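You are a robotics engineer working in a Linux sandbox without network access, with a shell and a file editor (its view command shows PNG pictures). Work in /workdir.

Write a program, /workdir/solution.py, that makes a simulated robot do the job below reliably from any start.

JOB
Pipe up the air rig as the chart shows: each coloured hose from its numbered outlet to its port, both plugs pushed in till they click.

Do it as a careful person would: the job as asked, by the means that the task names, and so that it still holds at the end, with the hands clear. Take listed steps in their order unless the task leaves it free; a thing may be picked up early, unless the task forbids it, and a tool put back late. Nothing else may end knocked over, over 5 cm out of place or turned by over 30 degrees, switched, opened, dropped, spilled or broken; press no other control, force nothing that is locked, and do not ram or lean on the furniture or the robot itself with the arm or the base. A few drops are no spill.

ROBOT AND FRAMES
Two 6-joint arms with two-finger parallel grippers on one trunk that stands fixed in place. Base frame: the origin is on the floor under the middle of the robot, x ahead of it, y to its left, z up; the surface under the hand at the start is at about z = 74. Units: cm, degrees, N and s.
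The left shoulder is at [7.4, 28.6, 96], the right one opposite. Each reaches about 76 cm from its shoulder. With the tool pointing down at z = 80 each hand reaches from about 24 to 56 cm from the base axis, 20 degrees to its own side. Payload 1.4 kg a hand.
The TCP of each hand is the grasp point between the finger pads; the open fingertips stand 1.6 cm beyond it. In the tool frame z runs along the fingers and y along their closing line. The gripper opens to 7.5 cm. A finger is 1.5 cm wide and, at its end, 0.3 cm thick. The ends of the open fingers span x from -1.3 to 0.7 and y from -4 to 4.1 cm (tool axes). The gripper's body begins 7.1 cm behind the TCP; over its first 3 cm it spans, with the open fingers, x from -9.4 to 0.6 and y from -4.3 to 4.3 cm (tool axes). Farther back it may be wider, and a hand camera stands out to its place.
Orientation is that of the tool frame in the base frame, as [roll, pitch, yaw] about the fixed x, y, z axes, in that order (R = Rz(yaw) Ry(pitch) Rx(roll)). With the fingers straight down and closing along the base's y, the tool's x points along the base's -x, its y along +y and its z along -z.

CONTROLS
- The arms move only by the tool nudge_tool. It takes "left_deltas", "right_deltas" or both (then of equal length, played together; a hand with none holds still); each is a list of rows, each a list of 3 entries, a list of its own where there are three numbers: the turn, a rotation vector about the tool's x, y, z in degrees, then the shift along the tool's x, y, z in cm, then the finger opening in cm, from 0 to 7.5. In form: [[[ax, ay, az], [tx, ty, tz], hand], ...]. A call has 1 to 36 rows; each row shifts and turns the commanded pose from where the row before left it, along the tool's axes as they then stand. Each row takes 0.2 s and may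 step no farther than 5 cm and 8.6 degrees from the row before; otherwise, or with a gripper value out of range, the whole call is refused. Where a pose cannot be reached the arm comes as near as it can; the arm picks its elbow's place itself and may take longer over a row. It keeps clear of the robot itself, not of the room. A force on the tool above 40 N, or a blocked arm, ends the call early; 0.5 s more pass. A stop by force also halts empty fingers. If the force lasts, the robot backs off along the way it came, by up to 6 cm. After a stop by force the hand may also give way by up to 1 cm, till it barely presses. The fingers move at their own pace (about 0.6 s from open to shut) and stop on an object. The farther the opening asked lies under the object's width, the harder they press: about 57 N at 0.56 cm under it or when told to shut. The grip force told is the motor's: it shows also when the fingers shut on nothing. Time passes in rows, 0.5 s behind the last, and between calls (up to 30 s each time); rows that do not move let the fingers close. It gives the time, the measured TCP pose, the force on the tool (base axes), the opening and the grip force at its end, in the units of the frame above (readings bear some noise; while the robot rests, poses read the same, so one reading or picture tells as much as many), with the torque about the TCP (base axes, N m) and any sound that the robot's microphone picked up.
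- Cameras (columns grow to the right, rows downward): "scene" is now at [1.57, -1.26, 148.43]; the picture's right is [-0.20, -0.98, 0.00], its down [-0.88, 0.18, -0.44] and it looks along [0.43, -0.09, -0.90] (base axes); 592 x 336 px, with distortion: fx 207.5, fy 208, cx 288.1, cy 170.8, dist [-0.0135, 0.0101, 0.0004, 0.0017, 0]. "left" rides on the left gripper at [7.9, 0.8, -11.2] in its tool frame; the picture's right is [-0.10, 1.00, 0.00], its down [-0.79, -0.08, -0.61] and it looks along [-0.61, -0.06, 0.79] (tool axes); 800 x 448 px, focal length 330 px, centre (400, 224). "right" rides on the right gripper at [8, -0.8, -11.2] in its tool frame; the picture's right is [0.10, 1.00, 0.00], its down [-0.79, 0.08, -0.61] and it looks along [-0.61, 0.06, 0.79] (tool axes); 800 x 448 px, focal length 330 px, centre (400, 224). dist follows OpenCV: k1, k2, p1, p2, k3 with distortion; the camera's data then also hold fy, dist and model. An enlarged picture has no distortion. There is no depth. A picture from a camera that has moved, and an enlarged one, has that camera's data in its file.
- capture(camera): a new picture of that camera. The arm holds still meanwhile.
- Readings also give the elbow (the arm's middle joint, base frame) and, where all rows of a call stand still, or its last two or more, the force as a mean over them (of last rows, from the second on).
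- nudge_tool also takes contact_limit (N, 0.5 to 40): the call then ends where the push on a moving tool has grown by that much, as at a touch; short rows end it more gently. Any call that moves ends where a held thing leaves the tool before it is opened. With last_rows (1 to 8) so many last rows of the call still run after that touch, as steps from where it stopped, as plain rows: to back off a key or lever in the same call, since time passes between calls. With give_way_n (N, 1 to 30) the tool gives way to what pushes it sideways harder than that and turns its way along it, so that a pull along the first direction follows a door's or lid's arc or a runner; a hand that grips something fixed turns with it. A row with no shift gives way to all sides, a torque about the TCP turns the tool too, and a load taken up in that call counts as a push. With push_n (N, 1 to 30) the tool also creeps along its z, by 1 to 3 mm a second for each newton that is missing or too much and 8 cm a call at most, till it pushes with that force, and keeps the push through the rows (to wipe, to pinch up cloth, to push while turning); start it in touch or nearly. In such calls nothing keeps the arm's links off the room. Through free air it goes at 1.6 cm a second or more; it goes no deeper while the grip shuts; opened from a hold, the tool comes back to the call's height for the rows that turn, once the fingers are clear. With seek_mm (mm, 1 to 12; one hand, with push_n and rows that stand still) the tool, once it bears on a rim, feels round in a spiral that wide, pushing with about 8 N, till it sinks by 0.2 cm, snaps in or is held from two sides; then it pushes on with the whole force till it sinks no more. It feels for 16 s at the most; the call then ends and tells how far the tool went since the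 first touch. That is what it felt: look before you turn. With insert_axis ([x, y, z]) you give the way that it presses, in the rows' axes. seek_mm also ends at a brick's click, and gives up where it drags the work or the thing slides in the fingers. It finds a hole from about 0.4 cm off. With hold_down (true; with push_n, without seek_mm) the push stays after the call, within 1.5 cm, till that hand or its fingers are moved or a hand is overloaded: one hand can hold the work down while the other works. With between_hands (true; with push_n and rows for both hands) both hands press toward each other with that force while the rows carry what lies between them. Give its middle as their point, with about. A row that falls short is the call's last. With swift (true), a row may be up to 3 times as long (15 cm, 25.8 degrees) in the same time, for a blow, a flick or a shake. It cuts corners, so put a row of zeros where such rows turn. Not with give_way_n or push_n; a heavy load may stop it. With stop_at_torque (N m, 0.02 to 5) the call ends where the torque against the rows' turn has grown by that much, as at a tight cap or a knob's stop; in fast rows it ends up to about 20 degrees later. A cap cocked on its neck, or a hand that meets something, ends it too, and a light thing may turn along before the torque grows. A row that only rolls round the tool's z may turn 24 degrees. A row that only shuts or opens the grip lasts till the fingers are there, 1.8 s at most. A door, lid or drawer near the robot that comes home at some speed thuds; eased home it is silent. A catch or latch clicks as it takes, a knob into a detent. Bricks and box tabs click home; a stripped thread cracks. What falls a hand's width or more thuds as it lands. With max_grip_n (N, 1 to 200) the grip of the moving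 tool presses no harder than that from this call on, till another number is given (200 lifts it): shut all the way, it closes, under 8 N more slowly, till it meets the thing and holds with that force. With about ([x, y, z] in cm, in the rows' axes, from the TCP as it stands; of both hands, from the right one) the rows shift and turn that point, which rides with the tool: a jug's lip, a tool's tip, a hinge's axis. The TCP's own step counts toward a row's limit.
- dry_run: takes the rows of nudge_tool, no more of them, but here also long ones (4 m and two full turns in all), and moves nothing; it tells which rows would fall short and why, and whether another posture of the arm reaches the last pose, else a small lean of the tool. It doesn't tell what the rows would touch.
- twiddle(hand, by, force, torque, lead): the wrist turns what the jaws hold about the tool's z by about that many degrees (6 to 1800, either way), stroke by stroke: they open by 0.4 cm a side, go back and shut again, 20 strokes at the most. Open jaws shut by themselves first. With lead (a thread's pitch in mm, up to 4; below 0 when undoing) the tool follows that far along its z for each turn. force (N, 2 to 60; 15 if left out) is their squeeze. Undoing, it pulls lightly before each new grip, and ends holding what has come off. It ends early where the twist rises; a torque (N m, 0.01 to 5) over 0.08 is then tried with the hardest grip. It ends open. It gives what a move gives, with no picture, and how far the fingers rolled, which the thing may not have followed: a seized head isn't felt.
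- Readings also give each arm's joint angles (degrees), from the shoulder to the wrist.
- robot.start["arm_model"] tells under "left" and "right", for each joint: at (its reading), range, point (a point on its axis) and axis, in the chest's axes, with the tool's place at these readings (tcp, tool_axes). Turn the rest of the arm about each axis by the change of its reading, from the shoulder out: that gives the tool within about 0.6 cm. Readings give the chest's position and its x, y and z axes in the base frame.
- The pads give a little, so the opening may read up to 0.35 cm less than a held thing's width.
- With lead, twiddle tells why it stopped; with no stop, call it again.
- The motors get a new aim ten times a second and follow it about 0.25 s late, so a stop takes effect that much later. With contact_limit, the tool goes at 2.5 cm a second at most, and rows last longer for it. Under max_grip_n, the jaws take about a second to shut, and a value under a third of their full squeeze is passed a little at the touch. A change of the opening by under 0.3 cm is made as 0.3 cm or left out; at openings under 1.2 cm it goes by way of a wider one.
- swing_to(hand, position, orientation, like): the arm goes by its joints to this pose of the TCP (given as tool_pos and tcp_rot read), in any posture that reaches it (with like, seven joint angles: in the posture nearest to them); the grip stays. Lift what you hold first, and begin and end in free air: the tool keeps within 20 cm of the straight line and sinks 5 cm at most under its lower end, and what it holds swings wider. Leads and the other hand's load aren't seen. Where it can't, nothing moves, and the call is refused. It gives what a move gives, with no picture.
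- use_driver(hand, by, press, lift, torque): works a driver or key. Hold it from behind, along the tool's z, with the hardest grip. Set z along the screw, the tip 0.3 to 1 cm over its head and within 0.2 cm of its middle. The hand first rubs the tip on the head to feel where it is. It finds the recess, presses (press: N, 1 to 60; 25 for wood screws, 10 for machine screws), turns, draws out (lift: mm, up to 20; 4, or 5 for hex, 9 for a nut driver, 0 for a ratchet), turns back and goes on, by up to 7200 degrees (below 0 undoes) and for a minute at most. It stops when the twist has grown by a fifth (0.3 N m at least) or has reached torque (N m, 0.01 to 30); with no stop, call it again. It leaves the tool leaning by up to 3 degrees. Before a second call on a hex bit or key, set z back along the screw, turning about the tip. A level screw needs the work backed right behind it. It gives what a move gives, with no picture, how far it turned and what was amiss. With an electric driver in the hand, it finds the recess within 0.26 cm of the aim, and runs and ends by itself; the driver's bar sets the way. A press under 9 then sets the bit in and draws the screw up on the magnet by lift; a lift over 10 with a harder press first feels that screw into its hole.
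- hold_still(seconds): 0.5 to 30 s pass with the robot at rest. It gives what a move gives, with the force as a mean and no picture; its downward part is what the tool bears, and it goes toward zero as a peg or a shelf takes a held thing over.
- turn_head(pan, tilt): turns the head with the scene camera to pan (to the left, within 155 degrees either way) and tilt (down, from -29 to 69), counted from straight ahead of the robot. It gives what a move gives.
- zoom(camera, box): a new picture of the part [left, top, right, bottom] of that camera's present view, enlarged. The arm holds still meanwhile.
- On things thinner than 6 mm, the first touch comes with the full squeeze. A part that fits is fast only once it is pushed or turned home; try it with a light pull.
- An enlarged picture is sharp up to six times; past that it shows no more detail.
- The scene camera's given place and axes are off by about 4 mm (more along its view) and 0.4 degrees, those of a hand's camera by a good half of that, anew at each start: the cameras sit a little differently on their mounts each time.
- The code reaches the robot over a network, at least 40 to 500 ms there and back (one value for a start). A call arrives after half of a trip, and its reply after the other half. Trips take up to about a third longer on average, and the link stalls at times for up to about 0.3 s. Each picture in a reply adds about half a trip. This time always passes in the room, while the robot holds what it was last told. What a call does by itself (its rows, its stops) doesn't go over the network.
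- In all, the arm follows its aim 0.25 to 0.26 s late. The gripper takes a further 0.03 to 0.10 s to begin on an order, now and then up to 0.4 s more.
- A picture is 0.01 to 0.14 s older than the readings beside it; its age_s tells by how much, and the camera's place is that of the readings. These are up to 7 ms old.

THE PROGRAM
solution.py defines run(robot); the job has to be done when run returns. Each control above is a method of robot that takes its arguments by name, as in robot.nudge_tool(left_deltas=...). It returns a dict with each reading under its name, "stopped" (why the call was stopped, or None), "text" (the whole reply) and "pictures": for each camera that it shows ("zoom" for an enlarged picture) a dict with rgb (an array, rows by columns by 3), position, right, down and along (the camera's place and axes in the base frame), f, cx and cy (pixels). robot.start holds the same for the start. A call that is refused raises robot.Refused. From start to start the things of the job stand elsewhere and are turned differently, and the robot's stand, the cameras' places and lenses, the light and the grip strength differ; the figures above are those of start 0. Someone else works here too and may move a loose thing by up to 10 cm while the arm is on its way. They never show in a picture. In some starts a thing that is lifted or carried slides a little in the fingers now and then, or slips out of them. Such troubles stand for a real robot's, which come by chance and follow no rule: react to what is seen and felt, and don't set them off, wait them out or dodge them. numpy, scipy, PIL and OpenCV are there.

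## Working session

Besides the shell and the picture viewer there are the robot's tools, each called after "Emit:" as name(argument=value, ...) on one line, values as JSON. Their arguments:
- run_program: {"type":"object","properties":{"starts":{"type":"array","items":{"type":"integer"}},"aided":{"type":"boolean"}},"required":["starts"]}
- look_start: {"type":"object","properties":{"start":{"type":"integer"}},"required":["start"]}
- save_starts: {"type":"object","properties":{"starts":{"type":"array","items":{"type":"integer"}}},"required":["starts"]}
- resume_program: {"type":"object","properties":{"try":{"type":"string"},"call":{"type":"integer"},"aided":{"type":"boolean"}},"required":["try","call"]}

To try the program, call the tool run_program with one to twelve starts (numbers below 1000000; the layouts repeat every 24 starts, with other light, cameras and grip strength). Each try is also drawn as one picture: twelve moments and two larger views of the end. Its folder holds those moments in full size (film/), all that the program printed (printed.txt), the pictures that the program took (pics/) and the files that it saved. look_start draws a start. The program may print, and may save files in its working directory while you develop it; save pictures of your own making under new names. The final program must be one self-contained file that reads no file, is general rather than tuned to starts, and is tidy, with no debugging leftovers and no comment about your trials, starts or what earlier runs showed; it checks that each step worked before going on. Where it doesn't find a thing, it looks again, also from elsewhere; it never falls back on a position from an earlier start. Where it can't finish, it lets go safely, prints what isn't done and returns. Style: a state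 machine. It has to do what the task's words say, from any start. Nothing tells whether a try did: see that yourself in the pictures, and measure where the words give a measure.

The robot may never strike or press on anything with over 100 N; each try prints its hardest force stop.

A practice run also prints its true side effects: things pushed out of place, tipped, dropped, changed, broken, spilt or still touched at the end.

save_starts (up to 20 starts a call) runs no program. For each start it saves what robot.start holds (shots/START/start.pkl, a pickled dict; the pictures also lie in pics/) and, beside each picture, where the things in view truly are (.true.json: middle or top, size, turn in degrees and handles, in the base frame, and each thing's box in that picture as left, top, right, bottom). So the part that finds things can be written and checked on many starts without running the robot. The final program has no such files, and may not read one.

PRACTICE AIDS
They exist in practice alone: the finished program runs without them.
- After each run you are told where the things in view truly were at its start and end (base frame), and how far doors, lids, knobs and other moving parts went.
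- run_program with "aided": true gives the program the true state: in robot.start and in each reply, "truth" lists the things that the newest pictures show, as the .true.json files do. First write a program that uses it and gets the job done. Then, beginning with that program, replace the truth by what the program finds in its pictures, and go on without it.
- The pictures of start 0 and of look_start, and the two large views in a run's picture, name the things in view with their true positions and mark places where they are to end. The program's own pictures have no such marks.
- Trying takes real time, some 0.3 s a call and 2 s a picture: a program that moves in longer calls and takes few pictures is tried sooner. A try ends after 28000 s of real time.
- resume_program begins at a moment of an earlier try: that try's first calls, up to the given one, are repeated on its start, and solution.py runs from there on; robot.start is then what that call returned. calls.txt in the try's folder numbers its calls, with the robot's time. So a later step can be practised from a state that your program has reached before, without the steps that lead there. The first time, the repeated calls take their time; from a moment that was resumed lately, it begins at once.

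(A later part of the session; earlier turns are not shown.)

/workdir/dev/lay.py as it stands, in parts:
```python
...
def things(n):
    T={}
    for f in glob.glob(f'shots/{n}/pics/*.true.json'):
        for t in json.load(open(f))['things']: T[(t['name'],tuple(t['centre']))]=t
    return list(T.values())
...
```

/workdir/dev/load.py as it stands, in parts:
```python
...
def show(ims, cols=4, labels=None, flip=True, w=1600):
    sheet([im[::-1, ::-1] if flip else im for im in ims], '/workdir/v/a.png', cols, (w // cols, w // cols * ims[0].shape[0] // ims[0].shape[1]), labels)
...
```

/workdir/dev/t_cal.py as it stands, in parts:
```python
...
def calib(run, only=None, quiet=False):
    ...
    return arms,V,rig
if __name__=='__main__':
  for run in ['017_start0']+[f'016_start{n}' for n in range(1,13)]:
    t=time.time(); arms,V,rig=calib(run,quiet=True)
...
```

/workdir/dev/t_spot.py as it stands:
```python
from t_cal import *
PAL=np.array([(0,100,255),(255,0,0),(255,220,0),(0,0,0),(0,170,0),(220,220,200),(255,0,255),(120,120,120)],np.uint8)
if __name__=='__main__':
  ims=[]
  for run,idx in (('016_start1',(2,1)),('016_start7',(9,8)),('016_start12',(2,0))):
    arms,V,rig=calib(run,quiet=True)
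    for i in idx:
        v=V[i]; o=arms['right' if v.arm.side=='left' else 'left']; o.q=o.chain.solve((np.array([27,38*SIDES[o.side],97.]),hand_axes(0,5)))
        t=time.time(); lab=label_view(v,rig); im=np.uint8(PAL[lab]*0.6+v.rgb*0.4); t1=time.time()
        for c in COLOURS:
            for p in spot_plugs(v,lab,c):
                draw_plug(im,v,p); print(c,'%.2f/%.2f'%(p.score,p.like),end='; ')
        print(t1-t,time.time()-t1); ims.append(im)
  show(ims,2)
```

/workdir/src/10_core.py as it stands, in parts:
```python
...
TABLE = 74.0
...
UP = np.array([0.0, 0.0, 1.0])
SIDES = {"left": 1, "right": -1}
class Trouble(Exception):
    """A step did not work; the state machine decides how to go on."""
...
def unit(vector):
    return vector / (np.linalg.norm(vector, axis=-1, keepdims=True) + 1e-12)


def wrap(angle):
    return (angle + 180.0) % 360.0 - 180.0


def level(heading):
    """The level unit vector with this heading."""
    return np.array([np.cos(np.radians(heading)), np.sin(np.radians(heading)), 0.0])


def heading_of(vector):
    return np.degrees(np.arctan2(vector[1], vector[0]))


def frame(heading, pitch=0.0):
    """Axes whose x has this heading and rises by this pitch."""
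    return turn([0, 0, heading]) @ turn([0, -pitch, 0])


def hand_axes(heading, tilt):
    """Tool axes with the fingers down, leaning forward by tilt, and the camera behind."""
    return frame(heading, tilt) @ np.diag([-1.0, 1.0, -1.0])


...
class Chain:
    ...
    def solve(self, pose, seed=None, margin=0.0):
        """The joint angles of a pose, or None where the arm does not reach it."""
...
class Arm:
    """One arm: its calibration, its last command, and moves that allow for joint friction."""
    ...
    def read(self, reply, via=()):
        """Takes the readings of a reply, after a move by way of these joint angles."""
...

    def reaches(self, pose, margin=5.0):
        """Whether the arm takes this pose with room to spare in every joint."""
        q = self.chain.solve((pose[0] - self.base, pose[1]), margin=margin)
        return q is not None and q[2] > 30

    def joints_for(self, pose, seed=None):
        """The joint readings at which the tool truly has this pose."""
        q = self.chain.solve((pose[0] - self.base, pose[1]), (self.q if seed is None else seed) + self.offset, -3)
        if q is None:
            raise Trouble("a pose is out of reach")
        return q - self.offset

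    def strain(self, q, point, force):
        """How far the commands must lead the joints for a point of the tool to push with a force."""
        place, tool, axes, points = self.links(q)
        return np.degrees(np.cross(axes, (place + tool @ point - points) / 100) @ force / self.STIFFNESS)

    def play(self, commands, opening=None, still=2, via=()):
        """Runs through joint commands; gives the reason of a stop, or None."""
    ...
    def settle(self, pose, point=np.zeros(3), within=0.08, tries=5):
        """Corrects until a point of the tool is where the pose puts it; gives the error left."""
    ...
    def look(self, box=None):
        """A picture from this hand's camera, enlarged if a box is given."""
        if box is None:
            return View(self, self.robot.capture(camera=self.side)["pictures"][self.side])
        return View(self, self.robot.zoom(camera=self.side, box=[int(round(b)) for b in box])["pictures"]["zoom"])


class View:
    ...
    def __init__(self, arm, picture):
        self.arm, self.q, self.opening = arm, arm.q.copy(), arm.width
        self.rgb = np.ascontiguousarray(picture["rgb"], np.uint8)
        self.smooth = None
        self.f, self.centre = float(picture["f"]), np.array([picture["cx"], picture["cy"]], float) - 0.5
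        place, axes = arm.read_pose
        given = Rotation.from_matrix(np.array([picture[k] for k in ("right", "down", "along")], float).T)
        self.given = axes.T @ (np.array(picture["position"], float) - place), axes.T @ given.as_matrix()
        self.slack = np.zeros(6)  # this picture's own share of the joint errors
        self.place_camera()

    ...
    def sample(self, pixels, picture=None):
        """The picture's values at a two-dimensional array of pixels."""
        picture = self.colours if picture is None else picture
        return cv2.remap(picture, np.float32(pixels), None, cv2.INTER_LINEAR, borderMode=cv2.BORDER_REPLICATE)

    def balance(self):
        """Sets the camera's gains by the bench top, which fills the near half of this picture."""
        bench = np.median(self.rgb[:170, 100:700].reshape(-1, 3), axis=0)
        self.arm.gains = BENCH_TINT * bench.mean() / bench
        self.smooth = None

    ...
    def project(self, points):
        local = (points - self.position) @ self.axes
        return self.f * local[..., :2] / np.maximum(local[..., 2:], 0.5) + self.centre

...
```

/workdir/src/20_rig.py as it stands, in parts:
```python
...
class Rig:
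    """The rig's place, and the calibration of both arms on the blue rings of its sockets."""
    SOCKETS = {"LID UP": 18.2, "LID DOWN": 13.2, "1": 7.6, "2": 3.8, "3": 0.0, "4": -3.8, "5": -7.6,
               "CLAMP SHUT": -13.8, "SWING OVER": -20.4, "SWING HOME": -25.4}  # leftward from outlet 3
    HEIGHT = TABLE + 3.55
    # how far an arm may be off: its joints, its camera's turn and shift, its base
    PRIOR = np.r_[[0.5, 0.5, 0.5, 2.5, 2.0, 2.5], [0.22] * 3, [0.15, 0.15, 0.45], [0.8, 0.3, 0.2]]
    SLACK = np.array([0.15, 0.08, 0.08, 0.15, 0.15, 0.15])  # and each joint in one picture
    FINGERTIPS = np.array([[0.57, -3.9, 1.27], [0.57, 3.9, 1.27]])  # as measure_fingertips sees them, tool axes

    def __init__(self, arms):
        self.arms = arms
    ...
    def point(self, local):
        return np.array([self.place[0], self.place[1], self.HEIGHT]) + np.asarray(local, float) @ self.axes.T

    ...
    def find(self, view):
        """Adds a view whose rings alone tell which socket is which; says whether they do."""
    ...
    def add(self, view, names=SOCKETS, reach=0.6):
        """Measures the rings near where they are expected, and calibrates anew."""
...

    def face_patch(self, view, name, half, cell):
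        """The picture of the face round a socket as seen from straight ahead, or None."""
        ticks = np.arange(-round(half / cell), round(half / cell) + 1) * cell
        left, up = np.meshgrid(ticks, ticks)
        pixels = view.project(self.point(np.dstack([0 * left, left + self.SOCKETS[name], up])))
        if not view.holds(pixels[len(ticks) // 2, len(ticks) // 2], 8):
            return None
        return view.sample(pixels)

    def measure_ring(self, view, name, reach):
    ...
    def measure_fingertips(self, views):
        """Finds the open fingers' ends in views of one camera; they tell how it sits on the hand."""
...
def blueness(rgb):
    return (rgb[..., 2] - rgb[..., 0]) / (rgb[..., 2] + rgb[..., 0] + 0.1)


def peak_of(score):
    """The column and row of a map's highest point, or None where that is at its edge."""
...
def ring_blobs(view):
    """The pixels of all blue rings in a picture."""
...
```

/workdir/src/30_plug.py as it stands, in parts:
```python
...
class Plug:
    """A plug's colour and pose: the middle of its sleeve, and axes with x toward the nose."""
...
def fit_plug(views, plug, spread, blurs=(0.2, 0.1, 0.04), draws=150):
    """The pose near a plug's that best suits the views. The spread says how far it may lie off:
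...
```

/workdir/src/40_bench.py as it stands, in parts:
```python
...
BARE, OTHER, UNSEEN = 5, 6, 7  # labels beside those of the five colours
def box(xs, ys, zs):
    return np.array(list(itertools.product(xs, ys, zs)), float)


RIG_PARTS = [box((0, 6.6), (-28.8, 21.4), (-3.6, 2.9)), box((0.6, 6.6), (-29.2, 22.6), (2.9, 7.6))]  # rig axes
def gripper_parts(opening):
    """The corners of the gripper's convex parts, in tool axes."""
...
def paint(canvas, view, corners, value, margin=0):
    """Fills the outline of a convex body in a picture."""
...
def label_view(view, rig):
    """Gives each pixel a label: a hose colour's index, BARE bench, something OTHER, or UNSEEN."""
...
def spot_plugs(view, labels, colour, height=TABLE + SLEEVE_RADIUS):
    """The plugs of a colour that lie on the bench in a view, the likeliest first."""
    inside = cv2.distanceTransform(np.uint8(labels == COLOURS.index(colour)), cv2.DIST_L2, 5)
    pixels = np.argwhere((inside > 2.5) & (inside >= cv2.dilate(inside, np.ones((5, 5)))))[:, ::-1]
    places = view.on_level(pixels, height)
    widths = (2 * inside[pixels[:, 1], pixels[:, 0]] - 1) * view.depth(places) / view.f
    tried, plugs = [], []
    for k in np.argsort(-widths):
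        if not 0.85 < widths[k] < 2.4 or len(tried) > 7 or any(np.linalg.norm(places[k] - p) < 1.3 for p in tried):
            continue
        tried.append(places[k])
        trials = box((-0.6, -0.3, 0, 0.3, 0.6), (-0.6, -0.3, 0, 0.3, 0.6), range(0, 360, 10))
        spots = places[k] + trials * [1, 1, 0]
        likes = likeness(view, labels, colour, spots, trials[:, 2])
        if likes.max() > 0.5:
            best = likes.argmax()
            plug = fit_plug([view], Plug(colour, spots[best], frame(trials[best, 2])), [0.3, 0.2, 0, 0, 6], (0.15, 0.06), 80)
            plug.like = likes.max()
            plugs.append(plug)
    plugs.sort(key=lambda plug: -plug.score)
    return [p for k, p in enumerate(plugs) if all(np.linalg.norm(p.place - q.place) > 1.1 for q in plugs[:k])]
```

View /workdir/v/a.png

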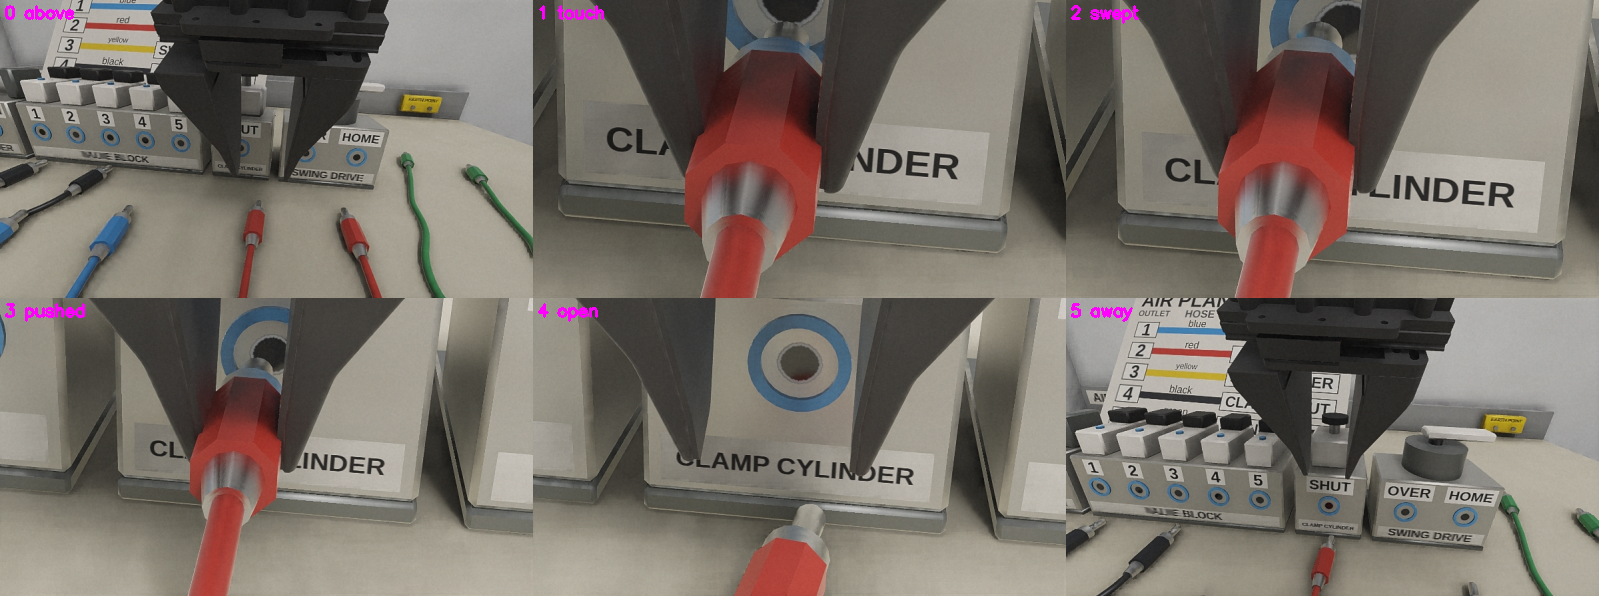

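```bash
cd /workdir && python - <<'E'
import re
s=open('src/40_bench.py').read()
s=s.replace("            plug.like = likes.max()\n            plugs.append(plug)\n","            plugs += [plug] if plug.score > 0.3 else []\n")
s+='''

def hide_plug(canvas, view, plug, value, margin=0.0):
    """Fills the outline of a plug in a picture, with a margin."""
    for corners, _ in PLUG_PARTS[1:]:
        paint(canvas, view, plug.place + corners @ plug.axes.T, value, int(round(margin * view.f / view.depth(plug.place))))


class Bench:
    """What some views show of the bench: the loose plugs, and a map of all that lies on it."""
    CELL = 0.25
    POINTS = np.dstack([*np.mgrid[14:86:CELL, -68:72:CELL], np.full((288, 560), TABLE + HOSE_RADIUS)])

    def __init__(self, rig, views, loose, filled):
        """loose: how many plugs of each colour to look for; filled: the colour in each socket that is done."""
        self.rig = rig
        self.plugs = [plug for colour, count in loose.items() for plug in self.gather(views, colour, filled)[:count]]
        self.map = np.full(self.POINTS.shape[:2], UNSEEN, np.uint8)
        best = np.zeros(self.map.shape)
        for view in views:
            labels = view.labels.copy()
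            for plug in self.plugs:
                outline = np.zeros_like(labels)
                hide_plug(outline, view, plug, 1, 0.3)
                labels[(outline > 0) & np.isin(labels, [COLOURS.index(plug.colour), COLOURS.index("black"), OTHER])] = BARE
            seen = cv2.remap(labels, np.float32(view.project(self.POINTS)), None, cv2.INTER_NEAREST, borderValue=UNSEEN)
            sharpness = (view.position[2] - TABLE) / ((self.POINTS - view.position) ** 2).sum(axis=2)
            better = (seen != UNSEEN) & (view.depth(self.POINTS) > 2) & (sharpness > best)
            self.map[better], best[better] = seen[better], sharpness[better]
        specks = cv2.morphologyEx(np.uint8(self.map == OTHER), cv2.MORPH_OPEN, np.ones((2, 2))) == 0
        self.map[(self.map == OTHER) & specks] = BARE
        self.local = rig.local(self.POINTS)
        raised = np.isin(self.map, [COLOURS.index(colour) for colour in filled.values()]) & (self.local[..., 0] > -12)
        self.fixed = cv2.dilate(np.uint8(raised), cv2.getStructuringElement(cv2.MORPH_ELLIPSE, (9, 9))) > 0
        for name in filled:
            self.fixed |= self.near(rig.socket(name), rig.socket(name) - 5 * rig.axes[:, 0], 1.5)

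    def gather(self, views, colour, filled):
        """The plugs of a colour that the views agree on, the surest first."""
        sockets = [self.rig.socket(name) - 1.8 * self.rig.axes[:, 0] for name in filled if filled[name] == colour]
        found = []
        for view in views:
            for plug in spot_plugs(view, view.labels, colour):
                sight = unit(plug.place - view.position)
                if all(np.linalg.norm(np.cross(sight, place - view.position)) > 1.6 for place in sockets):
                    found.append((plug.score * (30 / np.linalg.norm(plug.place - view.position)) ** 0.5, plug))
        found.sort(key=lambda pair: -pair[0])
        ranked = []
        for weight, plug in found:
            if all(np.linalg.norm(plug.place - other.place) > 1.25 for _, other in ranked):
                support = sum(w for w, other in found if np.linalg.norm(plug.place - other.place) < 1.25)
                ranked.append((weight + 0.3 * support, plug))
        return [plug for weight, plug in sorted(ranked, key=lambda pair: -pair[0]) if weight > 0.45]

    def cells(self, points):
        index = np.round((points[..., :2] - self.POINTS[0, 0, :2]) / self.CELL).astype(int)
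        index = np.clip(index, 0, np.array(self.map.shape) - 1)
        return index[..., 0], index[..., 1]

    def near(self, start, end, radius):
        """The cells within a radius of a stretch."""
        mask = np.zeros(self.map.shape, np.uint8)
        ends = [tuple(int(i) for i in self.cells(point)[::-1]) for point in (start, end)]
        return cv2.line(mask, *ends, 1, max(1, int(2 * radius / self.CELL))) > 0

    def room(self, own=None, passed=None):
        """Each cell's distance from the nearest thing, leaving out one plug and some cells."""
        taken = self.map != BARE
        if passed is not None:
            taken &= ~passed
        for plug in self.plugs:
            if plug is not own:
                taken |= self.near(plug.point(-1.3), plug.point(1.1), 0.7) | self.near(plug.place, plug.point(2.8), 0.35)
        return cv2.distanceTransform(np.uint8(~(taken | self.fixed)), cv2.DIST_L2, 5) * self.CELL

    def hose_at(self, plug):
        """The cells of a plug's own hose just behind it."""
        return (self.map == COLOURS.index(plug.colour)) & self.near(plug.place, plug.point(-6), 2.0)

    def trace(self, colour, start):
        """How far along a hose each of its cells lies from a point; it may pass under other things."""
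        own = self.map == COLOURS.index(colour)
        passable = (cv2.dilate(np.uint8(own), np.ones((9, 9))) > 0) & (self.map != BARE)
        passable = cv2.dilate(np.uint8(passable), np.ones((3, 3))) > 0
        front = self.near(start, start, 1.0)
        length = np.where(front, 0.0, np.inf)
        for step in range(1, int(46 / self.CELL)):
            kernel = cv2.getStructuringElement(cv2.MORPH_CROSS if step % 2 else cv2.MORPH_RECT, (3, 3))
            front = (cv2.dilate(np.uint8(front), kernel) > 0) & passable & np.isinf(length)
            length[front] = 1.0 + step * self.CELL
        return np.where(own, length, np.inf)

    def stretches(self, colour, length):
        """Straight bits of a traced hose: place, heading toward the trace's start, and length from there."""
        found = []
        for along in np.arange(2.5, 40, 1.0):
            count, parts, _, middles = cv2.connectedComponentsWithStats(np.uint8(np.abs(length - along) < 1.3))
            for part in range(1, count):
                points, lengths = self.POINTS[parts == part], length[parts == part]
                if len(points) < 10:
                    continue
                spread, ways = np.linalg.eigh(np.cov(points[:, :2].T))
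                if spread[0] < 0.3 ** 2 and spread[1] > 0.55 ** 2:
                    way = -ways[:, 1] * np.sign(np.cov(points[:, :2] @ ways[:, 1], lengths)[0, 1])
                    found.append((points.mean(axis=0), heading_of(way), along))
        return found
'''
open('src/40_bench.py','w').write(s)
E
cat > src/50_hand.py <<'E'


# ---------------------------------------------------------------- handling

GRIP = np.array([-0.45, 0.0, 1.33])  # where the middle of a held sleeve lies, tool axes
FINGER_END = box((-0.7, 0.4), (0,), (1.55,))
PLUG_TILT = 30.0  # the hand leans so much on a plug that is to go in
CARRY = TABLE + 9.5
LANE = -8.0  # the hand crosses the bench at least this far in front of the rig
KEEP_OUT = RIG_PARTS + [box((12, 40), (-19, 31), (-4, 30))]  # with the chart, rig axes
HAND_ZOOM = (300, 120, 500, 232)  # the part of a picture with the held plug and the socket ahead of it


def grip_pose(place, heading, tilt, gap=0.1):
    """The pose in which the fingers stand on both sides of a place, with a gap above the bench."""
    axes = hand_axes(heading, tilt)
    x, y, _ = place - axes @ GRIP
    return np.array([x, y, TABLE + gap - (FINGER_END @ axes[2]).min()]), axes


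def shifted(pose, by):
    return pose[0] + by, pose[1]


def hand_points(opening):
    """Points all over the gripper and its camera, tool axes."""
    parts = gripper_parts(opening) + [box((0, 9.8), (-3, 3), (-15, -9.8))]
    shares = np.linspace(0, 1, 7)[:, None]
    return np.vstack([a + shares * (b - a) for part in parts for a, b in itertools.combinations(part, 2)])


HAND_POINTS = hand_points(2.6)


def hand_fits(rig, pose):
    """Whether the hand in this pose is clear of the rig, the chart and the robot's stand."""
    points = pose[0] + HAND_POINTS @ pose[1].T
    local = rig.local(points)
    for part in KEEP_OUT:
        if ((local > part.min(axis=0) - 0.3) & (local < part.max(axis=0) + 0.3)).all(axis=1).any():
            return False
    return not ((points[:, 0] < 16.5) & (points[:, 2] < 92)).any()


def finger_opening(bench, room, place, heading, openings):
    """The first of these openings at which both fingertips come down on bare bench, or None."""
    for opening in openings:
        marks = box((-1.3, -0.5, 0.3), (-opening / 2 - 0.15, -opening / 2 + 0.4, opening / 2 - 0.4, opening / 2 + 0.15), (0,))
        if room[bench.cells(place + marks @ frame(heading).T)].min() > 0.45:
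            return opening
    return None


def within_reach(arm, pose):
    """This pose, or the nearest one toward the shoulder that the arm reaches."""
    inward = unit((arm.chain.points[0] - pose[0]) * [1, 1, 0])
    for step in range(20):
        if arm.reaches(shifted(pose, step * inward), elbow=20):
            return shifted(pose, step * inward)
    raise Trouble("a pose is out of reach")


def route(arm, rig, start, end):
    """The poses from one to another: up, back to the lane in front of the rig, along it, in and down."""
    legs = []
    for place, axes in (start, end):
        depth = rig.local(place)[0]
        high = np.array([place[0], place[1], max(place[2], CARRY if depth < -2 else CARRY + 4.5)])
        legs.append([within_reach(arm, (spot, axes)) for spot in (high, high - max(depth - LANE, 0) * rig.axes[:, 0])])
    poses = [start] + legs[0] + legs[1][::-1] + [end]
    return [b for a, b in zip(poses, poses[1:]) if b is end or np.linalg.norm(a[0] - b[0]) > 0.3 or not np.allclose(a[1], b[1])]


def placing(held, place, axes):
    """The tool's pose that brings a held plug (given in tool axes) to a place, with these axes."""
    tool = axes @ held.axes.T
    return place - tool @ held.place, tool


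def fit_held(view, held):
    """The pose of the plug between the fingers, in tool axes, from its pose as last known."""
    place, tool = view.tool
    guess = Plug(held.colour, place + tool @ held.place, tool @ held.axes)
    plug = fit_plug([view], guess, [0.3, 0.05, 0.12, 3.0, 0.8])
    return Plug(held.colour, (plug.place - place) @ tool, tool.T @ plug.axes, plug.score)


def find_hole(view, rig, name, held):
    """The middle of a socket as this view places it, seen between the fingers and over the held plug."""
    cell, half, reach = 0.02, 1.1, 0.6
    shown = np.ones(view.rgb.shape[:2], np.float32)
    for part in gripper_parts(view.opening - 0.1):
        paint(shown, view, view.tool[0] + part @ view.tool[1].T, 0, 3)
    hide_plug(shown, view, Plug(held.colour, view.tool[0] + view.tool[1] @ held.place, view.tool[1] @ held.axes), 0, 0.1)
    patch, shown = rig.face_patch(view, name, half + reach, cell), rig.face_patch(view, name, half + reach, cell, shown)
    if patch is None:
        return None, 0.0
    radius = np.hypot(*np.mgrid[-55:56, -55:56]) * cell
    layers = [(patch.mean(axis=2), np.interp(radius, [0.33, 0.39, 0.47], [0, 0.7, 1]), radius < 0.7),
              (blueness(patch), np.interp(radius, [0.72, 0.78, 0.97, 1.03], [0, 1, 1, 0]), (radius > 0.5) & (radius < half))]
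    score = 0
    for picture, pattern, window in layers:
        def total(a, b):
            return cv2.matchTemplate(np.float32(shown * a), np.float32(window * b), cv2.TM_CCORR)
        count, of_picture, of_pattern = total(1, 1) + 1, total(picture, 1), total(1, pattern)
        spread = (total(picture ** 2, 1) - of_picture ** 2 / count) * (total(1, pattern ** 2) - of_pattern ** 2 / count)
        score += (total(picture, pattern) - of_picture * of_pattern / count) / np.sqrt(np.maximum(spread, 1.0)) / 2
    peak = peak_of(score)
    if peak is None:
        return None, 0.0
    left, up = (peak - (len(score) - 1) / 2) * cell
    return rig.point([0, left + rig.SOCKETS[name], up]), score.max()
E
cat > src/60_plan.py <<'E'


# ---------------------------------------------------------------- planning

BAND = 3.2  # a plug this near to the side of a socket would end under that socket's hose
SPACING = 5.0  # between plugs that are laid aside
SPAN = 28.0  # a plug may lie this far from the socket of its hose's other end


class Move:
    """What an arm is to take, and where that goes: into a socket, or to a spot on the bench."""

    def __init__(self, arm, plug, grasp, socket=None, spot=None):
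        self.arm, self.plug, self.socket, self.spot = arm, plug, socket, spot
        self.place, self.heading, self.tilt, self.opening, self.behind = grasp  # behind: how far up the hose


class Planner:
    """Chooses the next move so that no plugged hose comes to lie over a loose plug."""

    def __init__(self, rig, bench, chart, filled, failures):
        self.rig, self.bench, self.failures = rig, bench, failures
        self.arms = list(rig.arms.values())
        self.chart = chart
        self.open = {colour: [name for name in names if name not in filled] for colour, names in chart.items()}
        self.open = {colour: names for colour, names in self.open.items() if names}

    def next_move(self):
        for colour in sorted(self.open, key=self.effort):
            blockers = self.blockers(colour)
            move = self.lay_aside(blockers) if blockers else self.connect(colour)
            if move:
                return move
        return next(filter(None, map(self.connect, self.open)), None)

    def across(self, plug):
        return self.rig.local(plug.place)[1]

    def band(self, colours):
        """From where to where across the bench these hoses are still to lie."""
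        offsets = [Rig.SOCKETS[name] for colour in colours for name in self.open[colour]]
        return min(offsets) - BAND, max(offsets) + BAND

    def blockers(self, colour):
        """The plugs of other loose hoses where this hose is to lie."""
        low, high = self.band([colour])
        return [plug for plug in self.bench.plugs if plug.colour != colour and low + 0.5 < self.across(plug) < high - 0.5]

    def way_aside(self, colour):
        """The side (1 for left) and the distance of the edge beyond which a hose is in no other's way."""
        low, high = self.band([other for other in self.open if other != colour])
        middle = np.mean([self.across(plug) for plug in self.bench.plugs if plug.colour == colour])
        return (1, high) if middle > (low + high) / 2 else (-1, -low)

    def effort(self, colour):
        """Orders the hoses: one that is begun, then those with the least to clear away."""
        total = 0.0
        for plug in self.blockers(colour):
            side, edge = self.way_aside(plug.colour)
            total += 5 + edge - side * self.across(plug)
        return -len(self.chart[colour]) + len(self.open[colour]), total

    def lay_aside(self, blockers):
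        """Moves a plug of a hose that is in the way outward, the outer plug first."""
        for colour in dict.fromkeys(plug.colour for plug in blockers):
            side, edge = self.way_aside(colour)
            plugs = sorted((plug for plug in self.bench.plugs if plug.colour == colour), key=lambda p: side * self.across(p))
            for rank, plug in reversed(list(enumerate(plugs))):
                goal = edge + rank * SPACING + 0.5
                if side * self.across(plug) < goal - 1.5:
                    wish = self.rig.point([-8, side * goal, 0])
                    move = self.shift(plug, self.arms, wish, side * self.bench.local[..., 1] > goal - 0.5)
                    if move:
                        return move
        return None

    def connect(self, colour):
        """The next move of a hose toward its sockets."""
        plugs = [plug for plug in self.bench.plugs if plug.colour == colour]
        middle = np.mean([self.across(plug) for plug in plugs]) if plugs else 0.0
        name = min(self.open[colour], key=lambda name: abs(Rig.SOCKETS[name] - middle))
        socket = self.rig.socket(name)
        plugs.sort(key=lambda plug: np.linalg.norm(plug.place - socket))
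        entry = grip_pose(socket - 1.5 * self.rig.axes[:, 0], self.rig.place[2], PLUG_TILT, Rig.HEIGHT - TABLE - 0.5)
        arms = [arm for arm in self.arms if arm.reaches(entry)] or [arm for arm in self.arms if arm.reaches(entry, elbow=15)]
        arms.sort(key=lambda arm: np.linalg.norm(arm.chain.points[0] - socket))
        for plug, arm in itertools.product(plugs, arms):
            for grasp in self.plug_grasps(plug, [(0, PLUG_TILT), (0, PLUG_TILT + 6)]):
                if self.can_take(arm, grasp):
                    return Move(arm, plug, grasp, socket=name)
        for by_hose, plug in itertools.product((False, True), plugs):
            move = self.shift(plug, arms, plug.place, True, by_hose)
            if move:
                return move
        return None

    def failed(self, place):
        return sum(np.linalg.norm((place - other)[:2]) < 1.2 for other in self.failures)

    def plug_grasps(self, plug, leans):
        """Grasps of a plug's sleeve, for each (turn against the plug, tilt) of the hand."""
        room = self.bench.room(plug, self.bench.hose_at(plug))
        if plug.score > 0 and self.failed(plug.place) < 2:
            for swing, tilt in leans:
                opening = finger_opening(self.bench, room, plug.place, plug.heading + swing, (3.0, 2.5, 2.1))
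                if opening:
                    yield plug.place, plug.heading + swing, tilt, opening, 0.0

    def hose_grasps(self, plug):
        """Grasps of a plug's hose where it lies free, those nearest to the plug first."""
        length = self.bench.trace(plug.colour, plug.point(-TAIL))
        for place, heading, along in self.bench.stretches(plug.colour, length):
            room = self.bench.room(passed=(np.abs(length - along) < 3) | self.bench.near(place - 2 * level(heading), place + 2 * level(heading), 0.5))
            for swing in (0, 180):
                opening = finger_opening(self.bench, room, place, heading + swing, (2.4, 1.8))
                if opening and not self.failed(place):
                    yield place, heading + swing, 15.0, opening, (along + TAIL) * (1 if swing == 0 else -1)

    def can_take(self, arm, grasp):
        pose = grip_pose(*grasp[:3])
        return arm.reaches(pose) and hand_fits(self.rig, pose)

    def shift(self, plug, takers, wish, allowed, by_hose=None):
        """A move that lays a plug near a wished place, where one of these arms can take it to plug it in."""
        grasps = itertools.chain(
            [] if by_hose else self.plug_grasps(plug, [(0, PLUG_TILT), (0, 10), (180, PLUG_TILT), (180, 10)]),
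            [] if by_hose is False else self.hose_grasps(plug))
        spots = self.spots(plug, takers, wish, allowed)
        arms = sorted(self.arms, key=lambda arm: np.linalg.norm(arm.chain.points[0] - plug.place))
        for grasp in grasps:
            _, held_heading, tilt, _, behind = grasp
            swing = wrap(held_heading - plug.heading) if behind == 0 else 90 - 90 * np.sign(behind)
            for arm in filter(lambda arm: self.can_take(arm, grasp), arms):
                spots, untried = itertools.tee(spots)
                for place, heading in itertools.islice(untried, 60):
                    spot = place - abs(behind) * level(heading), heading + swing
                    if self.can_take(arm, (*spot, tilt)):
                        return Move(arm, plug, grasp, spot=spot)
        return None

    def spots(self, plug, takers, wish, allowed):
        """Free places and headings on the bench where one of these arms could take a plug, the best first."""
        bench = self.bench
        room = bench.room(plug, bench.hose_at(plug))
        allowed = allowed & (room > 1.2) & (bench.local[..., 0] < -6)
        for name in set(self.chart[plug.colour]) - set(self.open[plug.colour]):
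            allowed = allowed & bench.near(self.rig.socket(name), self.rig.socket(name), SPAN)
        places = bench.POINTS[::4, ::4][allowed[::4, ::4]] + [0, 0, SLEEVE_RADIUS - HOSE_RADIUS]
        reach = np.min([np.linalg.norm((places - arm.chain.points[0])[:, :2], axis=1) for arm in takers], axis=0)
        places = places[(reach < 56) & (np.linalg.norm(places - plug.place, axis=1) > 2)]
        options = []
        for heading in range(-75, 76, 15):
            sides = np.min([room[bench.cells(places + along * level(heading))] for along in (-1.3, 0.3)], axis=0)
            ends = np.min([room[bench.cells(places + along * level(heading))] for along in (-3, 2.8)], axis=0)
            cost = np.linalg.norm((places - wish)[:, :2], axis=1) + abs(heading) / 10
            cost += 8 * np.maximum(3.3 - sides, 0) + 4 * np.maximum(2.0 - ends, 0)
            options += [(cost[k], k, heading) for k in np.flatnonzero((sides > 2.0) & (ends > 0.6))]
        for _, k, heading in sorted(options)[:1500]:
            margins = [(places[k] + 2 * level(heading), heading + swing, PLUG_TILT) for swing in (-12, 12)]
            if any(all(self.can_take(arm, grasp) for grasp in margins) for arm in takers):
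                yield places[k], heading
E
cat > src/70_job.py <<'E'


# ---------------------------------------------------------------- the job

class Job:
    """The state machine: each state is a method that gives the next one."""
    MOST_MOVES = 45

    def __init__(self, robot):
        self.robot = robot
        self.arms = {side: Arm(robot, side) for side in SIDES}
        self.rig = Rig(self.arms)
        self.chart = {}  # the two sockets of each colour
        self.filled = {}  # the colour in each socket whose plug has clicked
        self.failures = []  # places where a grasp did not work
        self.moves = 0
        self.busy = None  # the arm that is over the bench
        self.bench = self.move = self.held = None

    def run(self):
        state = self.find_rig
        while state:
            try:
                state = state()
            except Trouble as trouble:
                print("trouble:", trouble)
                state = self.recover

    # ---- getting about

    def park(self, arm):
        rest = np.array([24.0, 44.0 * SIDES[arm.side], 95.0]), hand_axes(0, 5)
        arm.move(*([rest] if self.rig.place is None else route(arm, self.rig, arm.pose, rest)), opening=7.5)

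    def go(self, arm, pose, opening=None):
        """Brings an arm to a pose, once the other one is out of the way."""
        if self.busy not in (arm, None):
            self.park(self.busy)
        self.busy = arm
        arm.move(*([pose] if self.rig.place is None else route(arm, self.rig, arm.pose, pose)), opening=opening)

    def look_from(self, arm, place, heading, tilt):
        self.go(arm, within_reach(arm, (np.array(place, float), hand_axes(heading, tilt))), 7.5)
        return arm.look()

    # ---- states

    def find_rig(self):
        """Finds the rig with each hand's camera and calibrates that arm on it."""
        for arm in self.arms.values():
            self.park(arm)
        for side, sign in SIDES.items():
            arm = self.arms[side]
            views = [self.look_from(arm, (x, y * sign, z), 0, tilt)
                     for x, y, z, tilt in ((42, 38, 94, 10), (42, 18, 94, 15), (27, 14, 94, 5), (40, 0, 89, 28))]
            views[0].balance()
            self.rig.measure_fingertips(views)
            first = next((view for view in sorted(views, key=lambda view: -len(ring_blobs(view))) if self.rig.find(view)), None)
            if first is None:
                raise Trouble("the rig is not seen")
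            for view in sorted(views, key=lambda view: np.linalg.norm(view.q - first.q))[1:]:
                self.rig.add(view, reach=1.5)
            for y, heading, tilt in ((20, -30, 30), (-3, 15, 25), (10, 0, 30)):
                place = self.rig.place[0] - 11, y * sign, 87 if heading else 84
                self.rig.add(self.look_from(arm, place, heading * sign, tilt), reach=1.5)
        return self.read_chart

    def read_chart(self):
        self.chart = {"blue": ("1", "LID DOWN"), "red": ("2", "LID UP"), "yellow": ("3", "SWING OVER"),
                      "black": ("4", "CLAMP SHUT"), "green": ("5", "SWING HOME")}
        return self.survey

    def loose(self):
        counts = {colour: sum(name not in self.filled for name in names) for colour, names in self.chart.items()}
        return {colour: count for colour, count in counts.items() if count}

    def survey(self):
        """Looks over the bench."""
        if not self.loose() or self.moves >= self.MOST_MOVES:
            return self.finish
        stations = [self.rig.point([u, v, 0]) for u, v in
                    ((-2, 38), (-12, 22), (-26, 24), (-26, -2), (-12, 2), (-12, -18), (-26, -26), (-2, -38))]
        views = []
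        for side in sorted(SIDES, key=lambda side: self.arms[side] is not self.busy):
            arm = self.arms[side]
            own = [place for place in stations if (place[1] > 0) == (side == "left")]
            for x, y, _ in sorted(own, key=lambda place: abs(place[1]), reverse=arm is not self.busy):
                tilt = next((t for t in (0, 5, 10) if arm.reaches((np.array([max(x, 25), y, 94]), hand_axes(0, t)))), 15)
                view = self.look_from(arm, (max(x, 25), y, 94), 0, tilt)
                view.labels = label_view(view, self.rig)
                views.append(view)
        self.bench = Bench(self.rig, views, self.loose(), self.filled)
        return self.choose

    def choose(self):
        self.move = Planner(self.rig, self.bench, self.chart, self.filled, self.failures).next_move()
        self.moves += 1
        if self.move is None:
            return self.finish
        return self.take_hose if self.move.behind else self.take_plug

    def hover(self):
        """Looks from just above the grasp; gives that view's bench."""
        move = self.move
        self.failures.append(move.place)
        self.go(move.arm, shifted(grip_pose(move.place, move.heading, move.tilt), 3.5 * UP), move.opening)
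        view = move.arm.look()
        view.labels = label_view(view, self.rig)
        return Bench(self.rig, [view], {move.plug.colour: 2}, self.filled)

    def shut_on(self, pose, opening, narrowest, widest):
        """Goes down to a pose and shuts the fingers there on something of such a width."""
        arm = self.move.arm
        arm.move(shifted(pose, 2.0 * UP), opening=opening)
        arm.settle(shifted(pose, 1.5 * UP), GRIP, 0.15, 2)
        arm.settle(pose, GRIP, 0.1, 3)
        arm.play([], 0.0, still=5)
        if not narrowest < arm.width < widest:
            arm.play([], opening, still=4)
            raise Trouble("the fingers shut on %.1f cm" % arm.width)

    def take_plug(self):
        move, arm = self.move, self.move.arm
        bench = self.hover()
        plug = min(bench.plugs, key=lambda plug: np.linalg.norm(plug.place - move.place), default=None)
        if plug is None or np.linalg.norm(plug.place - move.place) > 1.5 or abs(wrap(plug.heading - move.plug.heading)) > 25:
            raise Trouble("the plug is not where it was")
        heading = move.heading + wrap(plug.heading - move.plug.heading)
        opening = finger_opening(bench, bench.room(plug, bench.hose_at(plug)), plug.place, heading, (3.0, 2.5, 2.1))
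        if opening is None:
            raise Trouble("the fingers have no room")
        self.shut_on(grip_pose(plug.place, heading, move.tilt), opening, 1.0, 1.4)
        place, tool = arm.pose
        along = tool.T @ plug.axes[:, 0] * [1, 0, 1]
        left = np.array([0, np.sign(tool[:, 1] @ plug.axes[:, 1]), 0])
        self.held = Plug(plug.colour, (plug.place - place) @ tool * [1, 0, 1], np.c_[unit(along), left, np.cross(unit(along), left)])
        self.failures.pop()
        return self.align if move.socket else self.lay

    def take_hose(self):
        move = self.move
        bench = self.hover()
        length = bench.trace(move.plug.colour, move.place + 4.5 * level(move.heading))
        bits = [bit for bit in bench.stretches(move.plug.colour, length) if np.linalg.norm(bit[0] - move.place) < 1.2]
        if not bits:
            raise Trouble("the hose is not where it was")
        place, heading, _ = min(bits, key=lambda bit: np.linalg.norm(bit[0] - move.place))
        self.shut_on(grip_pose(place, move.heading + wrap(2 * (heading - move.heading)) / 2, move.tilt, 0.0), move.opening, 0.12, 0.7)
        return self.lay

    def lay(self):
        """Lays what is held on its spot, drawing it back a little so that it lies straight."""
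        move, arm = self.move, self.move.arm
        pose = grip_pose(*move.spot, move.tilt, 0.25)
        ahead = np.sign(move.behind) * level(move.spot[1])
        self.go(arm, within_reach(arm, shifted(pose, 3 * UP + 3 * ahead)))
        arm.move(shifted(pose, 0.4 * UP))
        arm.settle(pose, GRIP, 0.2, 2)
        return self.let_go

    def let_go(self):
        arm = self.move.arm
        arm.play([], 2.6, still=4)
        self.held = None
        arm.move(shifted(arm.pose, 5 * UP))
        return self.survey

    def align(self):
        """Brings the plug's tip before its socket, by what the hand's camera shows of both."""
        arm, name, inward = self.move.arm, self.move.socket, self.rig.axes[:, 0]
        hole = self.rig.socket(name)
        self.go(arm, placing(self.held, hole - (TIP + 1.7) * inward, self.rig.axes))
        for _ in range(3):
            arm.settle(placing(self.held, hole - (TIP + 1.7) * inward, self.rig.axes), self.held.point(TIP), 0.15, 2)
            view = arm.look(HAND_ZOOM)
            self.held = fit_held(view, self.held)
            seen, score = find_hole(view, self.rig, name, self.held)
            miss = self.rig.local(arm.pose[0] + arm.pose[1] @ self.held.point(TIP)) - self.rig.local(hole if seen is None else seen)
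            print("  held", self.held.place, "pitch %.1f score %.2f" % (np.degrees(np.arcsin((hand_axes(0, PLUG_TILT) @ self.held.axes)[2, 0])), self.held.score), "hole", None if seen is None else seen - self.rig.socket(name), "%.2f" % score, "miss", miss)
            if score > 0.6:
                hole = seen
                if np.linalg.norm(miss[1:]) < 0.35:
                    break
        self.hole = hole
        return self.push

    def entry(self, depth):
        return placing(self.held, self.hole + (depth - TIP) * self.rig.axes[:, 0], self.rig.axes)

    def tip(self):
        place, tool = self.move.arm.pose
        return (place + tool @ self.held.point(TIP) - self.hole) @ self.rig.axes

    def press(self, force, rows, still=3):
        """Pushes the held plug along the socket's axis, building the force up over some rows."""
        arm = self.move.arm
        before = arm.chain.solve(arm.aim, arm.q, -10)
        target = arm.joints_for(self.entry(max(self.tip()[0], 0) + 0.15))
        command = target + np.clip((target - arm.q) / 0.3, -1, 1) * arm.lag.mean(axis=0)
        command += arm.strain(target, self.held.place, force * self.rig.axes[:, 0])
        arm.play([before + (command - before) * (k + 1) / rows for k in range(rows)], still=still)
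        print("    F", force, self.tip(), arm.force, (arm.reply["stopped"] or "")[:60], "snap" in arm.reply["text"])
        return "snap" in arm.reply["text"]

    def relax(self):
        arm = self.move.arm
        arm.play([arm.q], still=2)
        print("    relaxed", self.tip())

    def push(self):
        arm = self.move.arm
        arm.settle(self.entry(-0.9), self.held.point(TIP), 0.15, 1)
        print("  pre", arm.settle(self.entry(-0.3), self.held.point(TIP), 0.06, 6), self.tip())
        for force in (1, 3):
            self.press(force, 1, 2)
        clicked = self.press(12, 4)
        self.relax()
        if self.tip()[0] > 0.45:
            for force in (21, 23, 25):
                clicked = clicked or self.press(force, 8)
                self.relax()
                if clicked:
                    break
        if clicked:
            self.filled[self.move.socket] = self.held.colour
            print(self.held.colour, "clicked in", self.move.socket)
            return self.let_go
        arm.look(HAND_ZOOM)
        self.tries = getattr(self, "tries", 0) + 1
        if self.tries > 8:
            return None
        arm.move(self.entry(-1.7))
        return self.align

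    def recover(self):
        self.moves += 1
        if self.moves > self.MOST_MOVES:
            return None
        if self.busy and self.move and self.busy.opening == 0:
            return self.let_go
        return self.survey

    def finish(self):
        for arm in self.arms.values():
            self.park(arm)
        print("not done:", [name for names in self.chart.values() for name in names if name not in self.filled])


def run(robot):
    Job(robot).run()
E
python - <<'E'
s=open('/workdir/src/10_core.py').read()
s=s.replace('''    def reaches(self, pose, margin=5.0):
        """Whether the arm takes this pose with room to spare in every joint."""
        q = self.chain.solve((pose[0] - self.base, pose[1]), margin=margin)
        return q is not None and q[2] > 30
''','''    def reaches(self, pose, elbow=30.0):
        """Whether the arm takes this pose with room to spare in every joint and its elbow bent."""
        q = self.chain.solve((pose[0] - self.base, pose[1]), margin=6.0)
        return q is not None and q[2] > elbow
''')
s=s.replace("        self.smooth = None\n        self.f,","        self.smooth = self.labels = None\n        self.f,")
open('/workdir/src/10_core.py','w').write(s)
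s=open('/workdir/src/20_rig.py').read()
s=s.replace("def face_patch(self, view, name, half, cell):","def face_patch(self, view, name, half, cell, picture=None):").replace("        return view.sample(pixels)\n","        return view.sample(pixels, picture)\n")
open('/workdir/src/20_rig.py','w').write(s)
E
cat > dev/t_plan.py <<'E'
from t_cal import *
from t_spot import PAL
CH={"blue": ("1", "LID DOWN"), "red": ("2", "LID UP"), "yellow": ("3", "SWING OVER"), "black": ("4", "CLAMP SHUT"), "green": ("5", "SWING HOME")}
def draw_bench(b,move=None,k=2):
    im=cv2.resize(PAL[b.map],None,fx=k,fy=k,interpolation=cv2.INTER_NEAREST)
    P=lambda p:tuple(int((i+.5)*k) for i in b.cells(p)[::-1])
    im[cv2.resize(np.uint8(b.fixed),None,fx=k,fy=k,interpolation=cv2.INTER_NEAREST)>0]//=2
    for p in b.plugs: cv2.arrowedLine(im,P(p.point(-2)),P(p.point(3)),[int(c) for c in PAL[COLOURS.index(p.colour)]],3,tipLength=.3)
    for n in Rig.SOCKETS: cv2.circle(im,P(b.rig.socket(n)),3,(0,255,255),-1)
    if move:
        cv2.circle(im,P(move.place),8,(0,255,255),2)
        cv2.line(im,P(move.place),P(b.rig.socket(move.socket) if move.socket else move.spot[0]),(0,255,255),1)
        if move.spot: cv2.arrowedLine(im,P(move.spot[0]),P(move.spot[0]+3*level(move.spot[1])),(0,200,200),2)
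    return im
if __name__=='__main__':
  ims=[]
  for n in (1,4,6,8,9,12):
    arms,V,rig=calib(f'016_start{n}',quiet=True)
    W=[V[i] for i in (0,1,2,7,8,9)]
    for v in W:
        o=arms['right' if v.arm.side=='left' else 'left']; o.q=o.chain.solve((np.array([27,38*SIDES[o.side],97.]),hand_axes(0,5))); v.labels=label_view(v,rig)
    t=time.time(); b=Bench(rig,W,{c:2 for c in COLOURS},{}); t1=time.time()
    m=Planner(rig,b,CH,{},[]).next_move()
    print(n,len(b.plugs),'%.1f %.1f'%(t1-t,time.time()-t1),m and (m.arm.side,m.plug.colour,m.place,round(m.heading),m.tilt,m.opening,m.behind,m.socket,m.spot))
    ims.append(draw_bench(b,m))
  show(ims,2)
E
cd dev && OMP_NUM_THREADS=1 python t_plan.py
```

```text
1 10 1.5 0.1 ('left', 'black', array([32.37, 19.73, 74.25]), 7, 15.0, 2.4, np.float64(4.42), None, (array([32.58, 34.  , 74.65]), np.float64(0.0)))
4 10 1.3 0.1 ('left', 'black', array([40.55, 26.26, 74.25]), -42, 15.0, 2.4, np.float64(4.42), None, (array([36.58, 32.  , 74.65]), np.float64(0.0)))
6 10 1.5 0.0 ('right', 'red', array([45.84, -8.73, 74.65]), 35, 30.0, 3.0, 0.0, None, (array([ 45.  , -25.  ,  74.65]), np.float64(0.0)))
8 10 1.3 0.0 ('left', 'black', array([45.74, 22.81, 74.65]), 34, 30.0, 3.0, 0.0, None, (array([43.  , 35.  , 74.65]), np.float64(0.0)))
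9 9 1.5 0.1 ('left', 'black', array([37.62, 19.36, 74.25]), -12, 15.0, 2.4, np.float64(8.42), None, (array([36.58, 29.  , 74.65]), np.float64(0.0)))
12 10 1.4 0.1 ('left', 'black', array([45.12, 26.69, 74.25]), 0, 15.0, 2.4, np.float64(4.42), None, (array([40.58, 43.  , 74.65]), np.float64(0.0)))
```

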